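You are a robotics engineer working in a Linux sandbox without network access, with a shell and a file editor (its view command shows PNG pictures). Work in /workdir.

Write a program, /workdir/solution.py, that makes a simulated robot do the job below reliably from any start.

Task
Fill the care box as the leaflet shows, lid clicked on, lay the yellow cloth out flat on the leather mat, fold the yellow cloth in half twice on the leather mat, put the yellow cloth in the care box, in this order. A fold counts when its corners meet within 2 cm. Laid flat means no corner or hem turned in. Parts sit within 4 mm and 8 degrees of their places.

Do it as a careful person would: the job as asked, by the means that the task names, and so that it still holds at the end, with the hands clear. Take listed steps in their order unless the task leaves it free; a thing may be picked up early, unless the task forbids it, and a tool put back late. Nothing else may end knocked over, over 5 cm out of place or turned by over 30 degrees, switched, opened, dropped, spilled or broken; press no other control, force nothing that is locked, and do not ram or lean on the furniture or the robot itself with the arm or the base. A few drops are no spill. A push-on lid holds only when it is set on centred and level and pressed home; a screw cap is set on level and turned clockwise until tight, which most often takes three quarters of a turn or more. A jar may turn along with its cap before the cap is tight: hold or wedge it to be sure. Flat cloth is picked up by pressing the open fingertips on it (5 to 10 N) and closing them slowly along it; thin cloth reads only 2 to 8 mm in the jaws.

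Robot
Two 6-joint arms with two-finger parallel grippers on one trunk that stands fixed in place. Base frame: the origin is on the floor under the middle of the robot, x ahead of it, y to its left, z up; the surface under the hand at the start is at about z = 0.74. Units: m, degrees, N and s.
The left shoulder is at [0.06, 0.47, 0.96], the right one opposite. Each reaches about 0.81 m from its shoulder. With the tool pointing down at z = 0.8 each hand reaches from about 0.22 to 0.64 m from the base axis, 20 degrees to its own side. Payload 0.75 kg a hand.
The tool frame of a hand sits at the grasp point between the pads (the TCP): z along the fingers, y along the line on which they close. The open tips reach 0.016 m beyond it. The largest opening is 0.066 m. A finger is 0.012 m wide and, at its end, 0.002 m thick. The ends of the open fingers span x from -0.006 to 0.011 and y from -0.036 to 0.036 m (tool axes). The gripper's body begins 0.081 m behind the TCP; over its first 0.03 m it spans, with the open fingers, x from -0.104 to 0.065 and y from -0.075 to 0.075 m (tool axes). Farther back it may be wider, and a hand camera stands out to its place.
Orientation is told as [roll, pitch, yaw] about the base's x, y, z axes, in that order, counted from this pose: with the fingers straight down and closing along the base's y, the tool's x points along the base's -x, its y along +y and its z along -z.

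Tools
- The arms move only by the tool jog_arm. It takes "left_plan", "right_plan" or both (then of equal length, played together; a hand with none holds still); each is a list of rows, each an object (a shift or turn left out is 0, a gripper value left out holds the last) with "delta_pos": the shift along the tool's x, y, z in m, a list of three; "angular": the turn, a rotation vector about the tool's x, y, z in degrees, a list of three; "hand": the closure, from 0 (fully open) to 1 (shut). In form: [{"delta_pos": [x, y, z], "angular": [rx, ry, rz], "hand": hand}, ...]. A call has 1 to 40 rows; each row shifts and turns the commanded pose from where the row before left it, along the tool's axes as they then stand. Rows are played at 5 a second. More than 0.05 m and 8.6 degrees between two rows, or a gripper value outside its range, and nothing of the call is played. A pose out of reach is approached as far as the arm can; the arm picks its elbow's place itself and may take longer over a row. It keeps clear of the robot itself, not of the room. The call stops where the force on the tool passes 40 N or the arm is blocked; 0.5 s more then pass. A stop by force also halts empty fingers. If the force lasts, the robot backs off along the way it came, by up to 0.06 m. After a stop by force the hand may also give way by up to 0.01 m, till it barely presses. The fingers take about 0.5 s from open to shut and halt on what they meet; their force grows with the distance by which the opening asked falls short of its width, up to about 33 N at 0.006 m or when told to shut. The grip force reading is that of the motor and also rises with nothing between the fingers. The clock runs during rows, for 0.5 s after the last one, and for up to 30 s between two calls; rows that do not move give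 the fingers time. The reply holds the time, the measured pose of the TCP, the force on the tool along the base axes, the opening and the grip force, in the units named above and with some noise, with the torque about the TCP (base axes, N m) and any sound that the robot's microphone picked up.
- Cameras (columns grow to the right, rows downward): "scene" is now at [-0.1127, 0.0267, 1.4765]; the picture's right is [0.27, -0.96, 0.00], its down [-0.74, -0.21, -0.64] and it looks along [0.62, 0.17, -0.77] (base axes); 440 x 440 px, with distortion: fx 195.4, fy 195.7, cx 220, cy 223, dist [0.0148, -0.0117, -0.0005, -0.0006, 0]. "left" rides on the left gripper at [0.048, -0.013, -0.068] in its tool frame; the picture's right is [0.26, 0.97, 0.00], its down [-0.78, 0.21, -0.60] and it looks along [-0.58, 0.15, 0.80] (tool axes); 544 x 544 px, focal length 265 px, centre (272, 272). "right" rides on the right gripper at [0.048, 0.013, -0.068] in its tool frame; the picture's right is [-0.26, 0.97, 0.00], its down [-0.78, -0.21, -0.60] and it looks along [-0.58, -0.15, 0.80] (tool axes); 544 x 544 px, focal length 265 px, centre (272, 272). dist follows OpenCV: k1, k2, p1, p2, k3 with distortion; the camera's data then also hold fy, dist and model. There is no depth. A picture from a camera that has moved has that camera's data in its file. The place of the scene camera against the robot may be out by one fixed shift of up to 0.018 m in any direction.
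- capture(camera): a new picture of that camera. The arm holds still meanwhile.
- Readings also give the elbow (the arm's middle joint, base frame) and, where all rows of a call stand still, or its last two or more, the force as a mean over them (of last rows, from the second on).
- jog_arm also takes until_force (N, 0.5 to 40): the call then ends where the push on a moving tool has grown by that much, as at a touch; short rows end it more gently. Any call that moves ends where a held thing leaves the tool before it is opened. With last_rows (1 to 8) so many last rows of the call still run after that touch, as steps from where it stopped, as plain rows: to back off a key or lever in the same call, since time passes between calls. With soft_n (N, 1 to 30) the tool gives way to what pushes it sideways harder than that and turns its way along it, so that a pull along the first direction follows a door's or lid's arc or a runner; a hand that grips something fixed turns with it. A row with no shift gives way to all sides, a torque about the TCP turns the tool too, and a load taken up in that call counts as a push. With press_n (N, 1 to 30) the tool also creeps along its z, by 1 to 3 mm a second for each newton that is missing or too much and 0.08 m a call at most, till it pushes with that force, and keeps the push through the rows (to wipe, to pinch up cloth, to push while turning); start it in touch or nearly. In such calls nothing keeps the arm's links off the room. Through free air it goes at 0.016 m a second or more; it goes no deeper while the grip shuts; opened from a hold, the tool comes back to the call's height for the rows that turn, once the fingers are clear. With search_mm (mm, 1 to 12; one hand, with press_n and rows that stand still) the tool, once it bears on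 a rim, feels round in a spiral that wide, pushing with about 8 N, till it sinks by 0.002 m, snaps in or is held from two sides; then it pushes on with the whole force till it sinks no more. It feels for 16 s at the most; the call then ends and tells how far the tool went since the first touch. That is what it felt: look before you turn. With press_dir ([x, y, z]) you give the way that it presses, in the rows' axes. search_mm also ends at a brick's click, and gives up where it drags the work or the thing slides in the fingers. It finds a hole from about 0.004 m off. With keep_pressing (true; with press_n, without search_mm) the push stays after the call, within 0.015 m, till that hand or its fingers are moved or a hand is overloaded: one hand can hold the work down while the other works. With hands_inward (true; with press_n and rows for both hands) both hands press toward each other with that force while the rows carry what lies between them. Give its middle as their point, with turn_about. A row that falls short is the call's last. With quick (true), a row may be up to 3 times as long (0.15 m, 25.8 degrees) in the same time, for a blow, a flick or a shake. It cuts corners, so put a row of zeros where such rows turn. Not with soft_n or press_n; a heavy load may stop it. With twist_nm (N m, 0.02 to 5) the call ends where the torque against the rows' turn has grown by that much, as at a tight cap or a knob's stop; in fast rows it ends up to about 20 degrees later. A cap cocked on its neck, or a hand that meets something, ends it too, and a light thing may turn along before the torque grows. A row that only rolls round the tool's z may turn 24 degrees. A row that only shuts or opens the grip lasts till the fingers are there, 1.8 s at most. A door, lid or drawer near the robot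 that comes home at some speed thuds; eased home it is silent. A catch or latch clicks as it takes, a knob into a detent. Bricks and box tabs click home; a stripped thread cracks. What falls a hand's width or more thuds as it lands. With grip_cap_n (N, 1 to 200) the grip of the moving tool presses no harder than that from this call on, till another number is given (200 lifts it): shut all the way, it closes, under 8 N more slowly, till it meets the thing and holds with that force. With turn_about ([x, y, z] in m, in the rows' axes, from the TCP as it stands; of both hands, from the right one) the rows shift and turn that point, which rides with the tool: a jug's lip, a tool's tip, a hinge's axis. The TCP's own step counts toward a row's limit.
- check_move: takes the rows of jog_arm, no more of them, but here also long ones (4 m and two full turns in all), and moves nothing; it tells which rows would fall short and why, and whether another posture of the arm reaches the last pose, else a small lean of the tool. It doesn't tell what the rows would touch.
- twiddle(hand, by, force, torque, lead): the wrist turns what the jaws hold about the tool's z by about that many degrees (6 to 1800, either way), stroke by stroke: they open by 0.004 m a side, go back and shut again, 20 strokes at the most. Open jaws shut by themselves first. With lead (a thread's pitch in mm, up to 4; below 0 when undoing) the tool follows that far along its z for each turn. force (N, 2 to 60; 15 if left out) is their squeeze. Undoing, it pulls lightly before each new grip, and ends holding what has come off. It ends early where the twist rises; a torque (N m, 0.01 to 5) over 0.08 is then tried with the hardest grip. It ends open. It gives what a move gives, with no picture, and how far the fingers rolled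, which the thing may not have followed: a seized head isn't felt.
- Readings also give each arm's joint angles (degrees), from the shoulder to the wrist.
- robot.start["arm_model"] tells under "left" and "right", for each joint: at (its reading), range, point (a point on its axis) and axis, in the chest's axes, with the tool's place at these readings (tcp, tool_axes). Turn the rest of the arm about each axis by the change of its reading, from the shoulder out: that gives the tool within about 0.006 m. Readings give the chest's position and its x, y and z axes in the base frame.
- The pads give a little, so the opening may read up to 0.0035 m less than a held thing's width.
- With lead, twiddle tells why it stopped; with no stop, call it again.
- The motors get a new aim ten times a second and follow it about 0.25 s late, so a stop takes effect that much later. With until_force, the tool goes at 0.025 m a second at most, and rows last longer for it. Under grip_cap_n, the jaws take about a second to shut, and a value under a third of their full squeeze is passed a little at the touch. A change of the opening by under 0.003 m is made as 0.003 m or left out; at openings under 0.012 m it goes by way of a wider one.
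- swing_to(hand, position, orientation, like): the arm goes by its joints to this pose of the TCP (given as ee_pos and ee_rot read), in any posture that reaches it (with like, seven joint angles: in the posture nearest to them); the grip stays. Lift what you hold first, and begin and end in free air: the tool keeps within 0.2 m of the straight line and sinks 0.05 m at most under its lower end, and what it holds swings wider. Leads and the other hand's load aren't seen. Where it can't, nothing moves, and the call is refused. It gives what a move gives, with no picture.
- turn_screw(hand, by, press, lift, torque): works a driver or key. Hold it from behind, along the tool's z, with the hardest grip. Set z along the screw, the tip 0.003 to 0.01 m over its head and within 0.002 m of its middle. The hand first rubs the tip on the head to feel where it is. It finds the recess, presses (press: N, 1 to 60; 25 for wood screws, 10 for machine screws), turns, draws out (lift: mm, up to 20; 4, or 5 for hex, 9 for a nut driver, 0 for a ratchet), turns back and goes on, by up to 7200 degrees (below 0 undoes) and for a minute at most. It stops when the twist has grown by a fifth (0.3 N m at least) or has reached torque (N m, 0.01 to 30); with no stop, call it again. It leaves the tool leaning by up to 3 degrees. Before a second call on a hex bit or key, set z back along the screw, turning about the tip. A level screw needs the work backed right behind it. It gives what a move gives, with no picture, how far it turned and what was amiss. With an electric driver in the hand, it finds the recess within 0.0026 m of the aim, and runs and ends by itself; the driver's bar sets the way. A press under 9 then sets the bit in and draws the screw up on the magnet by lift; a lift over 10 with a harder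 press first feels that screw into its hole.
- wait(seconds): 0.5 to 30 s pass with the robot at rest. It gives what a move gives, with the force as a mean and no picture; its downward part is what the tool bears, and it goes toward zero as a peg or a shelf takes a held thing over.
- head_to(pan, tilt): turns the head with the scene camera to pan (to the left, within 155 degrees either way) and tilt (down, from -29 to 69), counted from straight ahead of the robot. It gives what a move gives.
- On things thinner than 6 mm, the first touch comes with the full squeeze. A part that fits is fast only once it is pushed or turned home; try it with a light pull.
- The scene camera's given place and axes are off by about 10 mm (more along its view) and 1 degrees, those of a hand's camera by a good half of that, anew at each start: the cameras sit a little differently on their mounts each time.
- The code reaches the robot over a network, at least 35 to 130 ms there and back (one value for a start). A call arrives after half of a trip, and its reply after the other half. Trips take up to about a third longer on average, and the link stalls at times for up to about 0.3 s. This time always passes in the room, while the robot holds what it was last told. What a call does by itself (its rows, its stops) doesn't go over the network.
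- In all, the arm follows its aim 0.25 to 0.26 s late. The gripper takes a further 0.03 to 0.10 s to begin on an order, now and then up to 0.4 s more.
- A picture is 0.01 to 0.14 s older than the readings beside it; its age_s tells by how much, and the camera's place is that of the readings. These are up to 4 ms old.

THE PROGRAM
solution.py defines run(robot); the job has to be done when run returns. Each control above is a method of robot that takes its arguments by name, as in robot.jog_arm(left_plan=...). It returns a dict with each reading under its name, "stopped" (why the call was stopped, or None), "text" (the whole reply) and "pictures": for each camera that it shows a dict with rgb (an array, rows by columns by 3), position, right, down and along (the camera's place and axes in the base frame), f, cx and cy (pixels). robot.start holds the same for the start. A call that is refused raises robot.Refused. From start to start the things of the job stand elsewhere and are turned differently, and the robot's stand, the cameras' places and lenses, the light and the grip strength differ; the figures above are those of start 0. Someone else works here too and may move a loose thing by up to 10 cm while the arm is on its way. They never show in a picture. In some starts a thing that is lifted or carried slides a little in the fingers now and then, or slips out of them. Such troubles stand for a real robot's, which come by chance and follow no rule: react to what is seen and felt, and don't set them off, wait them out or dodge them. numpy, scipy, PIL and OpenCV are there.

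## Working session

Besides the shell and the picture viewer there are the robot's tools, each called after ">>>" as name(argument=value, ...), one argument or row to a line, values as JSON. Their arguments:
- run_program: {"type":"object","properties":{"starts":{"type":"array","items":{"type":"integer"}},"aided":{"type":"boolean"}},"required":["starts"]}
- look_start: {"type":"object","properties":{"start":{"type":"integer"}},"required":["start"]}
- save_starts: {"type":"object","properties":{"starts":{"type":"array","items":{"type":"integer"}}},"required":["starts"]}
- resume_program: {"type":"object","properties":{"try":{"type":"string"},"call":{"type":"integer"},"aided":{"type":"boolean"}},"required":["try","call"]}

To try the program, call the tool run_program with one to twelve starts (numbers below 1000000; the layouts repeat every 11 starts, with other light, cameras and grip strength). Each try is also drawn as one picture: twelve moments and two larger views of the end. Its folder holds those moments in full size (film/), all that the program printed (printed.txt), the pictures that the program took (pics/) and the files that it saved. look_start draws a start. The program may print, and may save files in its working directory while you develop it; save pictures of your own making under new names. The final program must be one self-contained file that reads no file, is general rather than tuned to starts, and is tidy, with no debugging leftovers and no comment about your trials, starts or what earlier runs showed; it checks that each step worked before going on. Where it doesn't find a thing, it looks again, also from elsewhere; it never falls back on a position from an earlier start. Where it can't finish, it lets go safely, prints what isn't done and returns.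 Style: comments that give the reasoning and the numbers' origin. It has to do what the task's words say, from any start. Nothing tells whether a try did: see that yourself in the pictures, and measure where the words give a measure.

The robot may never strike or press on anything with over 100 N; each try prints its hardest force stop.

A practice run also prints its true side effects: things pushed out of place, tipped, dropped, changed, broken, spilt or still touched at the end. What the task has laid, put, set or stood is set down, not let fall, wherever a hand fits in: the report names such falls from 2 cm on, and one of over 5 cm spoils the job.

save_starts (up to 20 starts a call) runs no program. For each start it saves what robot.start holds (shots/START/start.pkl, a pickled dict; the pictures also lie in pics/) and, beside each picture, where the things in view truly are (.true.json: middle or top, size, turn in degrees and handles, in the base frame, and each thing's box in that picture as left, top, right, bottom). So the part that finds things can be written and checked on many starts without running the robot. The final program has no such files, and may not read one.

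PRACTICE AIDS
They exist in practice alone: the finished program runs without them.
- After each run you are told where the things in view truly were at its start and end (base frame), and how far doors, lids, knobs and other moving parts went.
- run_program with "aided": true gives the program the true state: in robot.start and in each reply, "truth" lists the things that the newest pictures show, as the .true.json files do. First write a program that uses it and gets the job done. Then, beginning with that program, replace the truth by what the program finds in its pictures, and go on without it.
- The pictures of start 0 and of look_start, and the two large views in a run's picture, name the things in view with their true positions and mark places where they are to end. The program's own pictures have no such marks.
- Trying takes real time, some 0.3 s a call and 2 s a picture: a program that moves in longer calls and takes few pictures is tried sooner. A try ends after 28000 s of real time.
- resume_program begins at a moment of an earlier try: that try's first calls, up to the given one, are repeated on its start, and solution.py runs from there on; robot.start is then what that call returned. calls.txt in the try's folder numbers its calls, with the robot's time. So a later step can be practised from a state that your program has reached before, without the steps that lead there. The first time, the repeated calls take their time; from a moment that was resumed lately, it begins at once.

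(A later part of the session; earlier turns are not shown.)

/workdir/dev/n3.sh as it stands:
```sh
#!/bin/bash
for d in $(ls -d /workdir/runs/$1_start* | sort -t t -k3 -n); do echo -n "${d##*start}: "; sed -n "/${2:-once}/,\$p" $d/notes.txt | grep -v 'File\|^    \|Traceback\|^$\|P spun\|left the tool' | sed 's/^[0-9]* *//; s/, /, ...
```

>>> run_program(
  starts=[0,1,2,3,5,6,8,9,10,11,12,16],
  aided=true,
)

```text
start 0: the program ran to its end; ended at 439 s after 290 calls; force stops 0; side effects: none; picture: runs/152_start0/film.png
truly, at the start (base frame, m): care box middle [0.435, 0.39, 0.753], turned -28.0 degrees; polish tin middle [0.567, -0.036, 0.759], turned -91.0 degrees; polish brush middle [0.638, -0.175, 0.757], turned 77.0 degrees; polish tin lid middle [0.513, -0.116, 0.745], turned -83.0 degrees; yellow cloth middle [0.389, -0.132, 0.758], its own corners [[0.358, -0.022, 0.741], [0.364, -0.124, 0.741], [0.49, -0.228, 0.741], [0.319, -0.151, 0.741]], 24% lying open; leather mat top [0.455, 0.195, 0.742], turned -90.0 degrees; care box top [0.418, 0.357, 0.747], turned -28.0 degrees; long candle arm middle [0.31, -0.595, 0.769], turned -90.0 degrees; candlestick foot middle [0.49, -0.595, 0.819], turned -90.0 degrees; drip pan middle [0.41, -0.355, 0.745], turned -90.0 degrees; drip pan middle [0.315, -0.355, 0.745], turned -90.0 degrees
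truly, at the end (base frame, m): care box middle [0.453, 0.504, 0.751], turned -91.0 degrees; polish tin middle [0.567, -0.036, 0.759], turned -91.0 degrees; polish brush middle [0.638, -0.175, 0.757], turned 77.0 degrees; polish tin lid middle [0.513, -0.116, 0.745], turned -83.0 degrees; yellow cloth middle [0.367, 0.14, 0.747], its own corners [[0.436, 0.223, 0.743], [0.436, 0.203, 0.744], [0.435, 0.196, 0.744], [0.464, 0.176, 0.743]], 27% lying open; leather mat top [0.455, 0.195, 0.742], turned -90.0 degrees; care box top [0.416, 0.504, 0.745], turned -91.0 degrees; drip pan middle [0.315, -0.355, 0.745], turned -90.0 degrees; drip pan middle [0.41, -0.355, 0.745], turned -90.0 degrees; long candle arm middle [0.31, -0.595, 0.769], turned -90.0 degrees; drip pan middle [0.315, -0.26, 0.745], turned -90.0 degrees; drip pan middle [0.41, -0.26, 0.745], turned -90.0 degrees; drip pan middle [0.5, -0.307, 0.745], turned -90.0 degrees; candlestick foot middle [0.49, -0.595, 0.819], turned -90.0 degrees; short candle arm middle [0.585, -0.32, 0.767], turned -90.0 degrees; care kit leaflet middle [0.791, 0.219, 0.873], turned -81.0 degrees

start 1: the program ran to its end; ended at 373 s after 263 calls; force stops 0; side effects: care cloth is still touched; picture: runs/152_start1/film.png
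truly, at the start (base frame, m): care box middle [0.425, 0.459, 0.752], turned 81.0 degrees; polish tin middle [0.517, -0.023, 0.759], turned -69.0 degrees; polish brush middle [0.651, -0.134, 0.757], turned 77.0 degrees; polish tin lid middle [0.557, -0.11, 0.745], turned 173.0 degrees; yellow cloth middle [0.389, -0.132, 0.758], its own corners [[0.358, -0.022, 0.741], [0.364, -0.124, 0.741], [0.49, -0.229, 0.741], [0.319, -0.151, 0.741]], 24% lying open; leather mat top [0.455, 0.195, 0.742], turned -90.0 degrees; care box top [0.461, 0.453, 0.746], turned 81.0 degrees; drip pan middle [0.315, -0.26, 0.745], turned -90.0 degrees; drip pan middle [0.41, -0.26, 0.745], turned -90.0 degrees; drip pan middle [0.315, -0.355, 0.745], turned -90.0 degrees; drip pan middle [0.5, -0.307, 0.745], turned -90.0 degrees; drip pan middle [0.41, -0.355, 0.745], turned -90.0 degrees; short candle arm middle [0.585, -0.32, 0.767], turned -90.0 degrees
truly, at the end (base frame, m): care box middle [0.46, 0.501, 0.751], turned -92.0 degrees; polish tin middle [0.517, -0.023, 0.759], turned -69.0 degrees; polish tin lid middle [0.557, -0.11, 0.745], turned 173.0 degrees; yellow cloth middle [0.422, 0.148, 0.764], its own corners [[0.334, 0.235, 0.745], [0.501, 0.23, 0.744], [0.502, 0.23, 0.743], [0.318, 0.224, 0.746]], 40% lying open; leather mat top [0.455, 0.195, 0.742], turned -90.0 degrees; care box top [0.423, 0.502, 0.745], turned -92.0 degrees; drip pan middle [0.409, -0.261, 0.745], turned -91.0 degrees; drip pan middle [0.315, -0.26, 0.745], turned -90.0 degrees; drip pan middle [0.5, -0.307, 0.745], turned -90.0 degrees; care kit leaflet middle [0.821, 0.238, 0.873], turned -90.0 degrees; drip pan middle [0.41, -0.355, 0.745], turned -90.0 degrees; drip pan middle [0.315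, -0.355, 0.745], turned -90.0 degrees
Miss('the cloth slipped')

start 2: the program ran to its end; ended at 377 s after 237 calls; force stops 0; side effects: none; picture: runs/152_start2/film.png
truly, at the start (base frame, m): care box middle [0.457, 0.382, 0.753], turned 84.0 degrees; polish tin middle [0.476, -0.088, 0.759], turned -104.0 degrees; polish brush middle [0.615, -0.075, 0.757], turned -3.0 degrees; polish tin lid middle [0.607, -0.167, 0.745], turned 68.0 degrees; yellow cloth middle [0.389, -0.132, 0.758], its own corners [[0.358, -0.022, 0.741], [0.364, -0.124, 0.741], [0.49, -0.229, 0.741], [0.319, -0.151, 0.741]], 24% lying open; leather mat top [0.455, 0.195, 0.742], turned -90.0 degrees; care box top [0.494, 0.378, 0.747], turned 84.0 degrees; drip pan middle [0.315, -0.26, 0.745], turned -90.0 degrees; drip pan middle [0.41, -0.26, 0.745], turned -90.0 degrees; drip pan middle [0.5, -0.307, 0.745], turned -90.0 degrees; drip pan middle [0.315, -0.355, 0.745], turned -90.0 degrees; drip pan middle [0.41, -0.355, 0.745], turned -90.0 degrees; short candle arm middle [0.585, -0.32, 0.767], turned -90.0 degrees
truly, at the end (base frame, m): care box middle [0.439, 0.501, 0.751], turned -91.0 degrees; polish tin middle [0.476, -0.088, 0.759], turned -104.0 degrees; polish brush middle [0.615, -0.075, 0.757], turned -3.0 degrees; polish tin lid middle [0.607, -0.167, 0.745], turned 68.0 degrees; yellow cloth middle [0.376, 0.147, 0.745], its own corners [[0.436, 0.217, 0.743], [0.435, 0.225, 0.744], [0.435, 0.227, 0.743], [0.46, 0.197, 0.745]], 27% lying open; leather mat top [0.455, 0.195, 0.742], turned -90.0 degrees; care box top [0.402, 0.501, 0.745], turned -91.0 degrees; drip pan middle [0.315, -0.355, 0.745], turned -90.0 degrees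; drip pan middle [0.41, -0.355, 0.745], turned -90.0 degrees; long candle arm middle [0.31, -0.595, 0.769], turned -90.0 degrees; drip pan middle [0.315, -0.26, 0.745], turned -90.0 degrees; drip pan middle [0.41, -0.26, 0.745], turned -90.0 degrees; drip pan middle [0.5, -0.307, 0.745], turned -90.0 degrees; candlestick foot middle [0.49, -0.595, 0.819], turned -90.0 degrees; short candle arm middle [0.585, -0.32, 0.767], turned -90.0 degrees; care kit leaflet middle [0.798, 0.187, 0.873], turned -89.0 degrees

start 3: the program ran to its end; ended at 411 s after 269 calls; force stops 0; side effects: care cloth is still touched; picture: runs/152_start3/film.png
truly, at the start (base frame, m): care box middle [0.387, 0.442, 0.752], turned -178.0 degrees; polish tin middle [0.661, 0.179, 0.76], turned -9.0 degrees; polish brush middle [0.559, -0.066, 0.757], turned -2.0 degrees; polish tin lid middle [0.614, -0.151, 0.745], turned 100.0 degrees; yellow cloth middle [0.389, -0.132, 0.758], its own corners [[0.358, -0.022, 0.741], [0.364, -0.124, 0.741], [0.49, -0.228, 0.741], [0.319, -0.151, 0.741]], 24% lying open; leather mat top [0.455, 0.195, 0.742], turned -90.0 degrees; care box top [0.385, 0.479, 0.746], turned -178.0 degrees; drip pan middle [0.315, -0.26, 0.745], turned -90.0 degrees; drip pan middle [0.41, -0.26, 0.745], turned -90.0 degrees; drip pan middle [0.5, -0.307, 0.745], turned -90.0 degrees; drip pan middle [0.315, -0.355, 0.745], turned -90.0 degrees; drip pan middle [0.41, -0.355, 0.745], turned -90.0 degrees; care kit leaflet middle [0.812, 0.159, 0.873], turned -87.0 degrees; short candle arm middle [0.585, -0.32, 0.767], turned -90.0 degrees
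truly, at the end (base frame, m): care box middle [0.456, 0.501, 0.751], turned -90.0 degrees; polish tin middle [0.661, 0.179, 0.76], turned -9.0 degrees; polish brush middle [0.559, -0.066, 0.757], turned -2.0 degrees; polish tin lid middle [0.614, -0.151, 0.745], turned 100.0 degrees; yellow cloth middle [0.371, 0.142, 0.747], its own corners [[0.437, 0.205, 0.743], [0.44, 0.213, 0.743], [0.443, 0.212, 0.743], [0.432, 0.159, 0.743]], 25% lying open; leather mat top [0.455, 0.195, 0.742], turned -90.0 degrees; care box top [0.419, 0.501, 0.745], turned -90.0 degrees; drip pan middle [0.315, -0.26, 0.745], turned -90.0 degrees; drip pan middle [0.5, -0.307, 0.745], turned -90.0 degrees; drip pan middle [0.315, -0.355, 0.745], turned -90.0 degrees; drip pan middle [0.41, -0.355, 0.745], turned -90.0 degrees
Miss('the cloth slipped')

start 5: the program ran to its end; ended at 388 s after 247 calls; force stops 0; side effects: none; picture: runs/152_start5/film.png
truly, at the start (base frame, m): care box middle [0.471, 0.415, 0.753], turned -11.0 degrees; polish tin middle [0.521, -0.056, 0.759], turned 172.0 degrees; polish brush middle [0.608, -0.087, 0.757], turned 102.0 degrees; polish tin lid middle [0.522, -0.142, 0.745], turned 95.0 degrees; yellow cloth middle [0.389, -0.132, 0.758], its own corners [[0.358, -0.022, 0.741], [0.364, -0.124, 0.741], [0.49, -0.228, 0.741], [0.319, -0.151, 0.741]], 24% lying open; leather mat top [0.455, 0.195, 0.742], turned -90.0 degrees; care box top [0.464, 0.378, 0.747], turned -11.0 degrees; drip pan middle [0.315, -0.26, 0.745], turned -90.0 degrees; drip pan middle [0.41, -0.26, 0.745], turned -90.0 degrees; drip pan middle [0.315, -0.355, 0.745], turned -90.0 degrees; drip pan middle [0.5, -0.307, 0.745], turned -90.0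 degrees; drip pan middle [0.41, -0.355, 0.745], turned -90.0 degrees; short candle arm middle [0.585, -0.32, 0.767], turned -90.0 degrees
truly, at the end (base frame, m): care box middle [0.449, 0.504, 0.751], turned -91.0 degrees; polish tin middle [0.521, -0.056, 0.759], turned 172.0 degrees; polish brush middle [0.608, -0.087, 0.757], turned 102.0 degrees; polish tin lid middle [0.522, -0.142, 0.745], turned 95.0 degrees; yellow cloth middle [0.375, 0.138, 0.746], its own corners [[0.418, 0.234, 0.743], [0.432, 0.204, 0.745], [0.436, 0.207, 0.744], [0.458, 0.205, 0.746]], 29% lying open; leather mat top [0.455, 0.195, 0.742], turned -90.0 degrees; care box top [0.412, 0.504, 0.745], turned -91.0 degrees; drip pan middle [0.315, -0.355, 0.745], turned -90.0 degrees; drip pan middle [0.41, -0.355, 0.745], turned -90.0 degrees; long candle arm middle [0.31, -0.595, 0.769], turned -90.0 degrees; drip pan middle [0.315, -0.26, 0.745], turned -90.0 degrees; drip pan middle [0.41, -0.26, 0.745], turned -90.0 degrees; drip pan middle [0.5, -0.307, 0.745], turned -90.0 degrees; candlestick foot middle [0.49, -0.595, 0.819], turned -90.0 degrees; short candle arm middle [0.585, -0.32, 0.767], turned -90.0 degrees

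start 6: the program ran to its end; ended at 213 s after 142 calls; force stops 0; side effects: care cloth is still touched; picture: runs/152_start6/film.png
truly, at the start (base frame, m): care box middle [0.489, 0.421, 0.753], turned -162.0 degrees; polish tin middle [0.576, -0.02, 0.759], turned -97.0 degrees; polish brush middle [0.676, 0.196, 0.757], turned -101.0 degrees; polish tin lid middle [0.616, -0.114, 0.745], turned -123.0 degrees; yellow cloth middle [0.389, -0.132, 0.758], its own corners [[0.358, -0.022, 0.741], [0.364, -0.124, 0.741], [0.49, -0.229, 0.741], [0.319, -0.151, 0.741]], 24% lying open; leather mat top [0.455, 0.195, 0.742], turned -90.0 degrees; care box top [0.478, 0.456, 0.746], turned -162.0 degrees; long candle arm middle [0.31, -0.595, 0.769], turned -90.0 degrees; candlestick foot middle [0.49, -0.595, 0.819], turned -90.0 degrees; drip pan middle [0.41, -0.355, 0.745], turned -90.0 degrees; drip pan middle [0.315, -0.355, 0.745], turned -90.0 degrees; candlestick leaflet middle [0.779, -0.595, 0.873], turned -90.0 degrees; drip pan middle [0.5, -0.307, 0.745], turned -90.0 degrees
truly, at the end (base frame, m): care box middle [0.45, 0.504, 0.751], turned -91.0 degrees; polish tin middle [0.576, -0.02, 0.759], turned -97.0 degrees; polish brush middle [0.676, 0.196, 0.757], turned -101.0 degrees; polish tin lid middle [0.616, -0.114, 0.745], turned -123.0 degrees; yellow cloth middle [0.513, 0.233, 0.79], its own corners [[0.554, 0.368, 0.784], [0.501, 0.101, 0.747], [0.496, 0.094, 0.743], [0.553, 0.355, 0.778]], 22% lying open; leather mat top [0.455, 0.195, 0.742], turned -90.0 degrees; care box top [0.413, 0.504, 0.745], turned -91.0 degrees; care kit leaflet middle [0.813, 0.153, 0.873], turned -90.0 degrees; drip pan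 middle [0.41, -0.26, 0.745], turned -90.0 degrees; drip pan middle [0.5, -0.307, 0.745], turned -90.0 degrees; short candle arm middle [0.585, -0.32, 0.767], turned -90.0 degrees; drip pan middle [0.315, -0.26, 0.745], turned -90.0 degrees
Miss('the cloth slipped')

start 8: the program ran to its end; ended at 393 s after 259 calls; force stops 0; side effects: none; picture: runs/152_start8/film.png
truly, at the start (base frame, m): care box middle [0.537, 0.444, 0.753], turned -9.0 degrees; polish tin middle [0.483, -0.009, 0.759], turned 81.0 degrees; polish brush middle [0.625, 0.081, 0.759], turned 124.0 degrees; polish tin lid middle [0.615, -0.061, 0.745], turned -85.0 degrees; yellow cloth middle [0.389, -0.082, 0.758], its own corners [[0.358, 0.028, 0.741], [0.364, -0.074, 0.741], [0.49, -0.179, 0.741], [0.319, -0.101, 0.741]], 24% lying open; leather mat top [0.455, 0.245, 0.742], turned -90.0 degrees; care box top [0.531, 0.408, 0.747], turned -9.0 degrees; drip pan middle [0.315, -0.21, 0.745], turned -90.0 degrees; drip pan middle [0.41, -0.21, 0.745], turned -90.0 degrees; care kit leaflet middle [0.805, 0.309, 0.873], turned -87.0 degrees; drip pan middle [0.315, -0.305, 0.745], turned -90.0 degrees; drip pan middle [0.41, -0.305, 0.745], turned -90.0 degrees
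truly, at the end (base frame, m): care box middle [0.456, 0.553, 0.751], turned -90.0 degrees; polish tin middle [0.483, -0.009, 0.759], turned 81.0 degrees; polish brush middle [0.625, 0.081, 0.759], turned 124.0 degrees; polish tin lid middle [0.615, -0.061, 0.745], turned -85.0 degrees; yellow cloth middle [0.381, 0.157, 0.748], its own corners [[0.431, 0.244, 0.743], [0.429, 0.255, 0.743], [0.486, 0.184, 0.743], [0.421, 0.134, 0.742]], 33% lying open; leather mat top [0.455, 0.245, 0.742], turned -90.0 degrees; care box top [0.419, 0.553, 0.745], turned -90.0 degrees; long candle arm middle [0.31, -0.545, 0.769], turned -90.0 degrees; drip pan middle [0.315, -0.305, 0.745], turned -90.0 degrees; drip pan middle [0.41, -0.305, 0.745], turned -90.0 degrees; candlestick foot middle [0.49, -0.545, 0.819], turned -90.0 degrees; drip pan middle [0.315, -0.21, 0.745], turned -90.0 degrees; drip pan middle [0.41, -0.21, 0.745], turned -90.0 degrees; drip pan middle [0.5, -0.257, 0.745], turned -90.0 degrees; short candle arm middle [0.585, -0.27, 0.767], turned -90.0 degrees

start 9: the program ran to its end; ended at 345 s after 214 calls; force stops 0; side effects: none; picture: runs/152_start9/film.png
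truly, at the start (base frame, m): care box middle [0.414, 0.419, 0.753], turned 177.0 degrees; polish tin middle [0.59, -0.036, 0.759], turned -91.0 degrees; polish brush middle [0.645, -0.203, 0.757], turned -90.0 degrees; polish tin lid middle [0.522, -0.143, 0.745], turned 49.0 degrees; yellow cloth middle [0.389, -0.132, 0.758], its own corners [[0.358, -0.022, 0.741], [0.364, -0.124, 0.741], [0.49, -0.229, 0.741], [0.319, -0.151, 0.741]], 24% lying open; leather mat top [0.455, 0.195, 0.742], turned -90.0 degrees; care box top [0.416, 0.456, 0.746], turned 177.0 degrees; long candle arm middle [0.31, -0.595, 0.769], turned -90.0 degrees; candlestick foot middle [0.49, -0.595, 0.819], turned -90.0 degrees; care kit leaflet middle [0.771, 0.144, 0.873], turned -89.0 degrees; drip pan middle [0.41, -0.355, 0.745], turned -90.0 degrees; drip pan middle [0.315, -0.355, 0.745], turned -90.0 degrees
truly, at the end (base frame, m): care box middle [0.444, 0.503, 0.751], turned -90.0 degrees; polish tin middle [0.59, -0.036, 0.759], turned -91.0 degrees; polish brush middle [0.645, -0.203, 0.757], turned -90.0 degrees; polish tin lid middle [0.522, -0.143, 0.745], turned 49.0 degrees; yellow cloth middle [0.366, 0.151, 0.745], its own corners [[0.426, 0.223, 0.743], [0.426, 0.226, 0.744], [0.431, 0.228, 0.743], [0.43, 0.219, 0.743]], 26% lying open; leather mat top [0.455, 0.195, 0.742], turned -90.0 degrees; care box top [0.407, 0.503, 0.745], turned -90.0 degrees; drip pan middle [0.315, -0.355, 0.745], turned -90.0 degrees; drip pan middle [0.41, -0.355, 0.745], turned -90.0 degrees; long candle arm middle [0.31, -0.595, 0.769], turned -90.0 degrees; drip pan middle [0.315, -0.26, 0.745], turned -90.0 degrees; drip pan middle [0.41, -0.26, 0.745], turned -90.0 degrees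; drip pan middle [0.5, -0.307, 0.745], turned -90.0 degrees; care kit leaflet middle [0.771, 0.144, 0.873], turned -89.0 degrees; candlestick foot middle [0.49, -0.595, 0.819], turned -90.0 degrees; short candle arm middle [0.585, -0.32, 0.767], turned -90.0 degrees

start 10: the program ran to its end; ended at 399 s after 286 calls; force stops 0; side effects: none; picture: runs/152_start10/film.png
truly, at the start (base frame, m): care box middle [0.491, 0.42, 0.753], turned -123.0 degrees; polish tin middle [0.479, -0.052, 0.759], turned 141.0 degrees; polish brush middle [0.599, -0.077, 0.757], turned -94.0 degrees; polish tin lid middle [0.688, -0.198, 0.745], turned -65.0 degrees; yellow cloth middle [0.389, -0.132, 0.758], its own corners [[0.358, -0.022, 0.741], [0.364, -0.124, 0.741], [0.49, -0.229, 0.741], [0.319, -0.151, 0.741]], 24% lying open; leather mat top [0.455, 0.195, 0.742], turned -90.0 degrees; care box top [0.46, 0.441, 0.746], turned -123.0 degrees; drip pan middle [0.315, -0.26, 0.745], turned -90.0 degrees; drip pan middle [0.41, -0.26, 0.745], turned -90.0 degrees; drip pan middle [0.5, -0.307, 0.745], turned -90.0 degrees; drip pan middle [0.315, -0.355, 0.745], turned -90.0 degrees; drip pan middle [0.41, -0.355, 0.745], turned -90.0 degrees; short candle arm middle [0.585, -0.32, 0.767], turned -90.0 degrees
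truly, at the end (base frame, m): care box middle [0.448, 0.503, 0.751], turned -91.0 degrees; polish tin middle [0.479, -0.052, 0.759], turned 141.0 degrees; polish brush middle [0.599, -0.077, 0.757], turned -94.0 degrees; polish tin lid middle [0.688, -0.198, 0.745], turned -65.0 degrees; yellow cloth middle [0.378, 0.125, 0.75], its own corners [[0.448, 0.206, 0.743], [0.427, 0.204, 0.745], [0.462, 0.153, 0.75], [0.421, 0.138, 0.743]], 28% lying open; leather mat top [0.455, 0.195, 0.742], turned -90.0 degrees; care box top [0.411, 0.503, 0.745], turned -91.0 degrees; drip pan middle [0.315, -0.355, 0.745], turned -90.0 degrees; drip pan middle [0.41, -0.355, 0.745], turned -90.0 degrees; long candle arm middle [0.31, -0.595, 0.769], turned -90.0 degrees; drip pan middle [0.315, -0.26, 0.745], turned -90.0 degrees; drip pan middle [0.41, -0.26, 0.745], turned -90.0 degrees; drip pan middle [0.5, -0.307, 0.745], turned -90.0 degrees; candlestick foot middle [0.49, -0.595, 0.819], turned -90.0 degrees; short candle arm middle [0.585, -0.32, 0.767], turned -90.0 degrees; care kit leaflet middle [0.8, 0.261, 0.873], turned -88.0 degrees

start 11: the program ran to its end; ended at 360 s after 226 calls; force stops 0; side effects: none; picture: runs/152_start11/film.png
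truly, at the start (base frame, m): care box middle [0.435, 0.389, 0.753], turned -28.0 degrees; polish tin middle [0.567, -0.036, 0.759], turned -91.0 degrees; polish brush middle [0.638, -0.176, 0.757], turned 76.0 degrees; polish tin lid middle [0.513, -0.116, 0.745], turned -83.0 degrees; yellow cloth middle [0.389, -0.132, 0.758], its own corners [[0.358, -0.022, 0.741], [0.364, -0.124, 0.741], [0.49, -0.229, 0.741], [0.319, -0.151, 0.741]], 24% lying open; leather mat top [0.455, 0.195, 0.742], turned -90.0 degrees; care box top [0.418, 0.357, 0.747], turned -28.0 degrees; long candle arm middle [0.31, -0.595, 0.769], turned -90.0 degrees; candlestick foot middle [0.49, -0.595, 0.819], turned -90.0 degrees; drip pan middle [0.41, -0.355, 0.745], turned -90.0 degrees; drip pan middle [0.315, -0.355, 0.745], turned -90.0 degrees
truly, at the end (base frame, m): care box middle [0.453, 0.504, 0.751], turned -91.0 degrees; polish tin middle [0.567, -0.036, 0.759], turned -91.0 degrees; polish brush middle [0.638, -0.176, 0.757], turned 76.0 degrees; polish tin lid middle [0.513, -0.116, 0.745], turned -83.0 degrees; yellow cloth middle [0.362, 0.271, 0.754], its own corners [[0.373, 0.089, 0.765], [0.27, 0.222, 0.743], [0.36, 0.361, 0.775], [0.337, 0.314, 0.742]], 31% lying open; leather mat top [0.455, 0.195, 0.742], turned -90.0 degrees; care box top [0.416, 0.504, 0.745], turned -91.0 degrees; drip pan middle [0.315, -0.355, 0.745], turned -90.0 degrees; drip pan middle [0.41, -0.355, 0.745], turned -90.0 degrees; long candle arm middle [0.31, -0.595, 0.769], turned -90.0 degrees; drip pan middle [0.315, -0.26, 0.745], turned -90.0 degrees; drip pan middle [0.41, -0.26, 0.745], turned -90.0 degrees; drip pan middle [0.5, -0.307, 0.745], turned -90.0 degrees; candlestick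 foot middle [0.49, -0.595, 0.819], turned -90.0 degrees; short candle arm middle [0.585, -0.32, 0.767], turned -90.0 degrees; care kit leaflet middle [0.791, 0.218, 0.873], turned -81.0 degrees
Trouble('the cloth does not lie flat')

start 12: the program ran to its end; ended at 529 s after 338 calls; force stops 0; side effects: none; picture: runs/152_start12/film.png
truly, at the start (base frame, m): care box middle [0.425, 0.459, 0.752], turned 81.0 degrees; polish tin middle [0.517, -0.023, 0.759], turned -69.0 degrees; polish brush middle [0.651, -0.134, 0.757], turned 77.0 degrees; polish tin lid middle [0.557, -0.11, 0.745], turned 173.0 degrees; yellow cloth middle [0.389, -0.132, 0.758], its own corners [[0.358, -0.022, 0.741], [0.364, -0.124, 0.741], [0.49, -0.229, 0.741], [0.319, -0.151, 0.741]], 24% lying open; leather mat top [0.455, 0.195, 0.742], turned -90.0 degrees; care box top [0.461, 0.453, 0.746], turned 81.0 degrees; long candle arm middle [0.31, -0.595, 0.769], turned -90.0 degrees; candlestick foot middle [0.49, -0.595, 0.819], turned -90.0 degrees; drip pan middle [0.41, -0.355, 0.745], turned -90.0 degrees; drip pan middle [0.315, -0.355, 0.745], turned -90.0 degrees
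truly, at the end (base frame, m): care box middle [0.459, 0.499, 0.751], turned -92.0 degrees; polish tin middle [0.517, -0.023, 0.759], turned -69.0 degrees; polish brush middle [0.651, -0.134, 0.757], turned 77.0 degrees; polish tin lid middle [0.557, -0.11, 0.745], turned 173.0 degrees; yellow cloth middle [0.364, 0.164, 0.745], its own corners [[0.442, 0.218, 0.743], [0.428, 0.233, 0.744], [0.43, 0.242, 0.743], [0.455, 0.2, 0.749]], 29% lying open; leather mat top [0.455, 0.195, 0.742], turned -90.0 degrees; care box top [0.422, 0.5, 0.745], turned -92.0 degrees; drip pan middle [0.315, -0.355, 0.745], turned -90.0 degrees; drip pan middle [0.41, -0.355, 0.745], turned -90.0 degrees; long candle arm middle [0.31, -0.595, 0.769], turned -90.0 degrees; drip pan middle [0.315, -0.26, 0.745], turned -90.0 degrees; drip pan middle [0.41, -0.26, 0.745], turned -90.0 degrees; drip pan middle [0.5, -0.307, 0.745], turned -90.0 degrees; candlestick foot middle [0.49, -0.595, 0.819], turned -90.0 degrees; short candle arm middle [0.585, -0.32, 0.767], turned -90.0 degrees

start 16: the program ran to its end; ended at 477 s after 332 calls; force stops 0; side effects: none; picture: runs/152_start16/film.png
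truly, at the start (base frame, m): care box middle [0.472, 0.415, 0.753], turned -11.0 degrees; polish tin middle [0.521, -0.056, 0.759], turned 172.0 degrees; polish brush middle [0.608, -0.088, 0.757], turned 102.0 degrees; polish tin lid middle [0.521, -0.142, 0.745], turned 95.0 degrees; yellow cloth middle [0.389, -0.132, 0.758], its own corners [[0.358, -0.022, 0.741], [0.364, -0.124, 0.741], [0.49, -0.229, 0.741], [0.319, -0.151, 0.741]], 24% lying open; leather mat top [0.455, 0.195, 0.742], turned -90.0 degrees; care box top [0.465, 0.378, 0.747], turned -11.0 degrees; drip pan middle [0.315, -0.26, 0.745], turned -90.0 degrees; drip pan middle [0.41, -0.26, 0.745], turned -90.0 degrees
truly, at the end (base frame, m): care box middle [0.447, 0.503, 0.751], turned -90.0 degrees; polish tin middle [0.521, -0.056, 0.759], turned 172.0 degrees; polish brush middle [0.608, -0.088, 0.757], turned 102.0 degrees; polish tin lid middle [0.521, -0.142, 0.745], turned 95.0 degrees; yellow cloth middle [0.382, 0.139, 0.749], its own corners [[0.43, 0.232, 0.743], [0.428, 0.234, 0.743], [0.488, 0.162, 0.743], [0.419, 0.116, 0.743]], 32% lying open; leather mat top [0.455, 0.195, 0.742], turned -90.0 degrees; care box top [0.41, 0.503, 0.745], turned -90.0 degrees; drip pan middle [0.315, -0.355, 0.745], turned -90.0 degrees; drip pan middle [0.41, -0.355, 0.745], turned -90.0 degrees; long candle arm middle [0.31, -0.595, 0.769], turned -90.0 degrees; drip pan middle [0.315, -0.26, 0.745], turned -90.0 degrees; drip pan middle [0.41, -0.26, 0.745], turned -90.0 degrees; drip pan middle [0.5, -0.307, 0.745], turned -90.0 degrees; candlestick foot middle [0.49, -0.595, 0.819], turned -90.0 degrees; short candle arm middle [0.585, -0.32, 0.767], turned -90.0 degrees
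```

```bash
cd /workdir; dev/n3.sh 152 taut | sed 's/q \[[^|]*|//g; s/up D[^|]*|//g; s/|once z[^|]*|/|/g; s/taut [^|]*|//; s/spun z[^|]*|/s|/g'; python3 dev/k5.py 152 g0,s0,6cm,end 8 165
```

```text
0: l 0 0|w18|r 24 1|w18|once D [-2,4] CB [-3,2] 760|s|s|l 22 1|HEM 12 16 7 44 r 3.0 w 0.002|undone D [-8,-2] CB [4,-7] 758|l 22 0|w88|HEM 12 0 3 44 r None w 0.0088|undone D [-12,-4] CB [3,-6] 758|l 22 0|HEM 24 18 7 44 r 1.3 w 0.0025|r 35 2|w|r 35 0|w2|twice z772 [7,20,27,35,39,55]|end D [28,-47] B [0,-20,1] C [-1,-27,1] 772|
1: l 0 0|w18|r 24 2|w2|once D [-8,3] CB [-5,5] 757|s|l 22 1|w2|HEM 12 0 3 44 r None w 0.002|undone D [-6,-8] CB [-4,-1] 755|l 22 1|HEM 24 18 7 44 r 2.5 w 0.0022|undone D [-13,-14] CB [0,-2] 758|l 22 1|HEM 12 24 7 44 r 1.5 w 0.003|r 35 2|w|r 35 2|w|lib.Miss: the cloth slipped|
2: l 0 0|w21|r 25 0|w21|once D [-5,5] CB [-1,3] 758|s|l 22 0|HEM 24 18 7 44 r 1.6 w 0.0022|undone D [-3,-4] CB [1,0] 753|l 22 2|HEM 12 24 7 44 r 1.4 w 0.0029|r 35 2|w22|twice z760 [2,8,10,31,38,39]|end D [24,-20] B [-1,8,1] C [-1,10,0] 760|
3: l 0 1|w15|r 24 2|w19|once D [-6,5] CB [2,4] 755|s|s|l 22 2|HEM 12 24 7 44 r 1.0 w 0.0019|undone D [-6,-5] CB [10,-8] 757|l 22 0|HEM 12 16 7 44 r 2.0 w 0.0019|undone D [-9,-7] CB [9,-7] 758|l 22 0|w23|HEM 12 0 3 44 r None w 0.0023|r 35 2|w23|SHORT [('left',[314.0,209.0,777.0],[321.0,191.0,764.0]),('right',[305.0,71.|lib.Miss: the cloth slipped|
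5: l 0 0|w18|r 24 0|w18|once D [-6,6] CB [1,3] 758|s|l 22 2|HEM 12 16 7 44 r 1.5 w 0.0018|undone D [-7,-3] CB [16,-13] 758|l 22 0|w22|HEM 12 0 3 44 r None w 0.0022|undone D [-23,-15] CB [12,-8] 758|l 22 0|HEM 24 18 7 44 r 1.9 w 0.0029|r 35 2|w25|twice z765 [5,22,26,32,33,49]|end D [40,-29] B [14,-30,2] C [18,-27,1] 765|
6: l 0 0|w19|r 24 2|w18|lib.Miss: the cloth slipped|
8: l 0 0|w2|r 33 1|w2|once D [-7,5] CB [-4,4] 761|s|l 22 2|HEM 24 18 7 44 r 2.7 w 0.002|undone D [-4,-6] CB [15,-13] 759|l 22 1|HEM 12 24 7 44 r 3.1 w 0.0096|undone D [-13,-13] CB [6,-7] 758|l 22 0|HEM 12 16 7 44 r 2.4 w 0.0104|r 39 1|w26|twice z765 [11,81,82,91,110,121]|end D [-10,-110] B [-2,11,0] C [55,-60,0] 765|
9: l 0 0|w2|r 25 2|w2|once D [-3,0] CB [0,1] 757|s|l 22 0|HEM 12 24 7 44 r 1.3 w 0.0034|r 35 1|w2|twice z758 [3,5,6,7,8,9]|end D [4,-4] B [0,3,1] C [5,5,0] 758|
10: l 0 2|w21|r 25 1|w2|once D [-6,4] CB [2,4] 756|s|l 22 1|HEM 12 16 7 44 r 3.0 w 0.002|undone D [-9,-7] CB [7,-3] 758|l 22 2|w21|HEM 12 0 3 44 r None w 0.0021|undone D [-25,-22] CB [0,3] 758|l 22 1|HEM 24 18 7 44 r 2.0 w 0.0019|r 35 2|w19|twice z770 [21,44,55,62,66,73]|end D [-27,-68] B [-21,-2,2] C [14,-53,7] 770|
11: 
12: l 0 0|w2|r 24 2|w2|once D [-6,2] CB [2,0] 760|s|s|s|s|l 22 2|HEM 24 18 7 44 r 1.1 w 0.0032|r 35 2|w25|twice z761 [9,21,22,27,43,49]|end D [13,-18] B [-14,15,1] C [-12,24,0] 761|
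16: l 0 2|w19|r 24 2|w19|once D [-6,5] CB [-3,3] 762|s|l 22 0|HEM 12 24 7 44 r 3.4 w 0.0019|undone D [-7,-4] CB [6,-8] 757|l 22 0|HEM 12 16 7 44 r 2.2 w 0.0019|undone D [-11,-5] CB [3,-2] 758|l 22 1|w96|HEM 12 0 3 44 r None w 0.0096|r 35 1|w22|twice z768 [3,83,91,94,117,118]|end D [-11,-116] B [-2,2,0] C [58,-70,0] 768|
```

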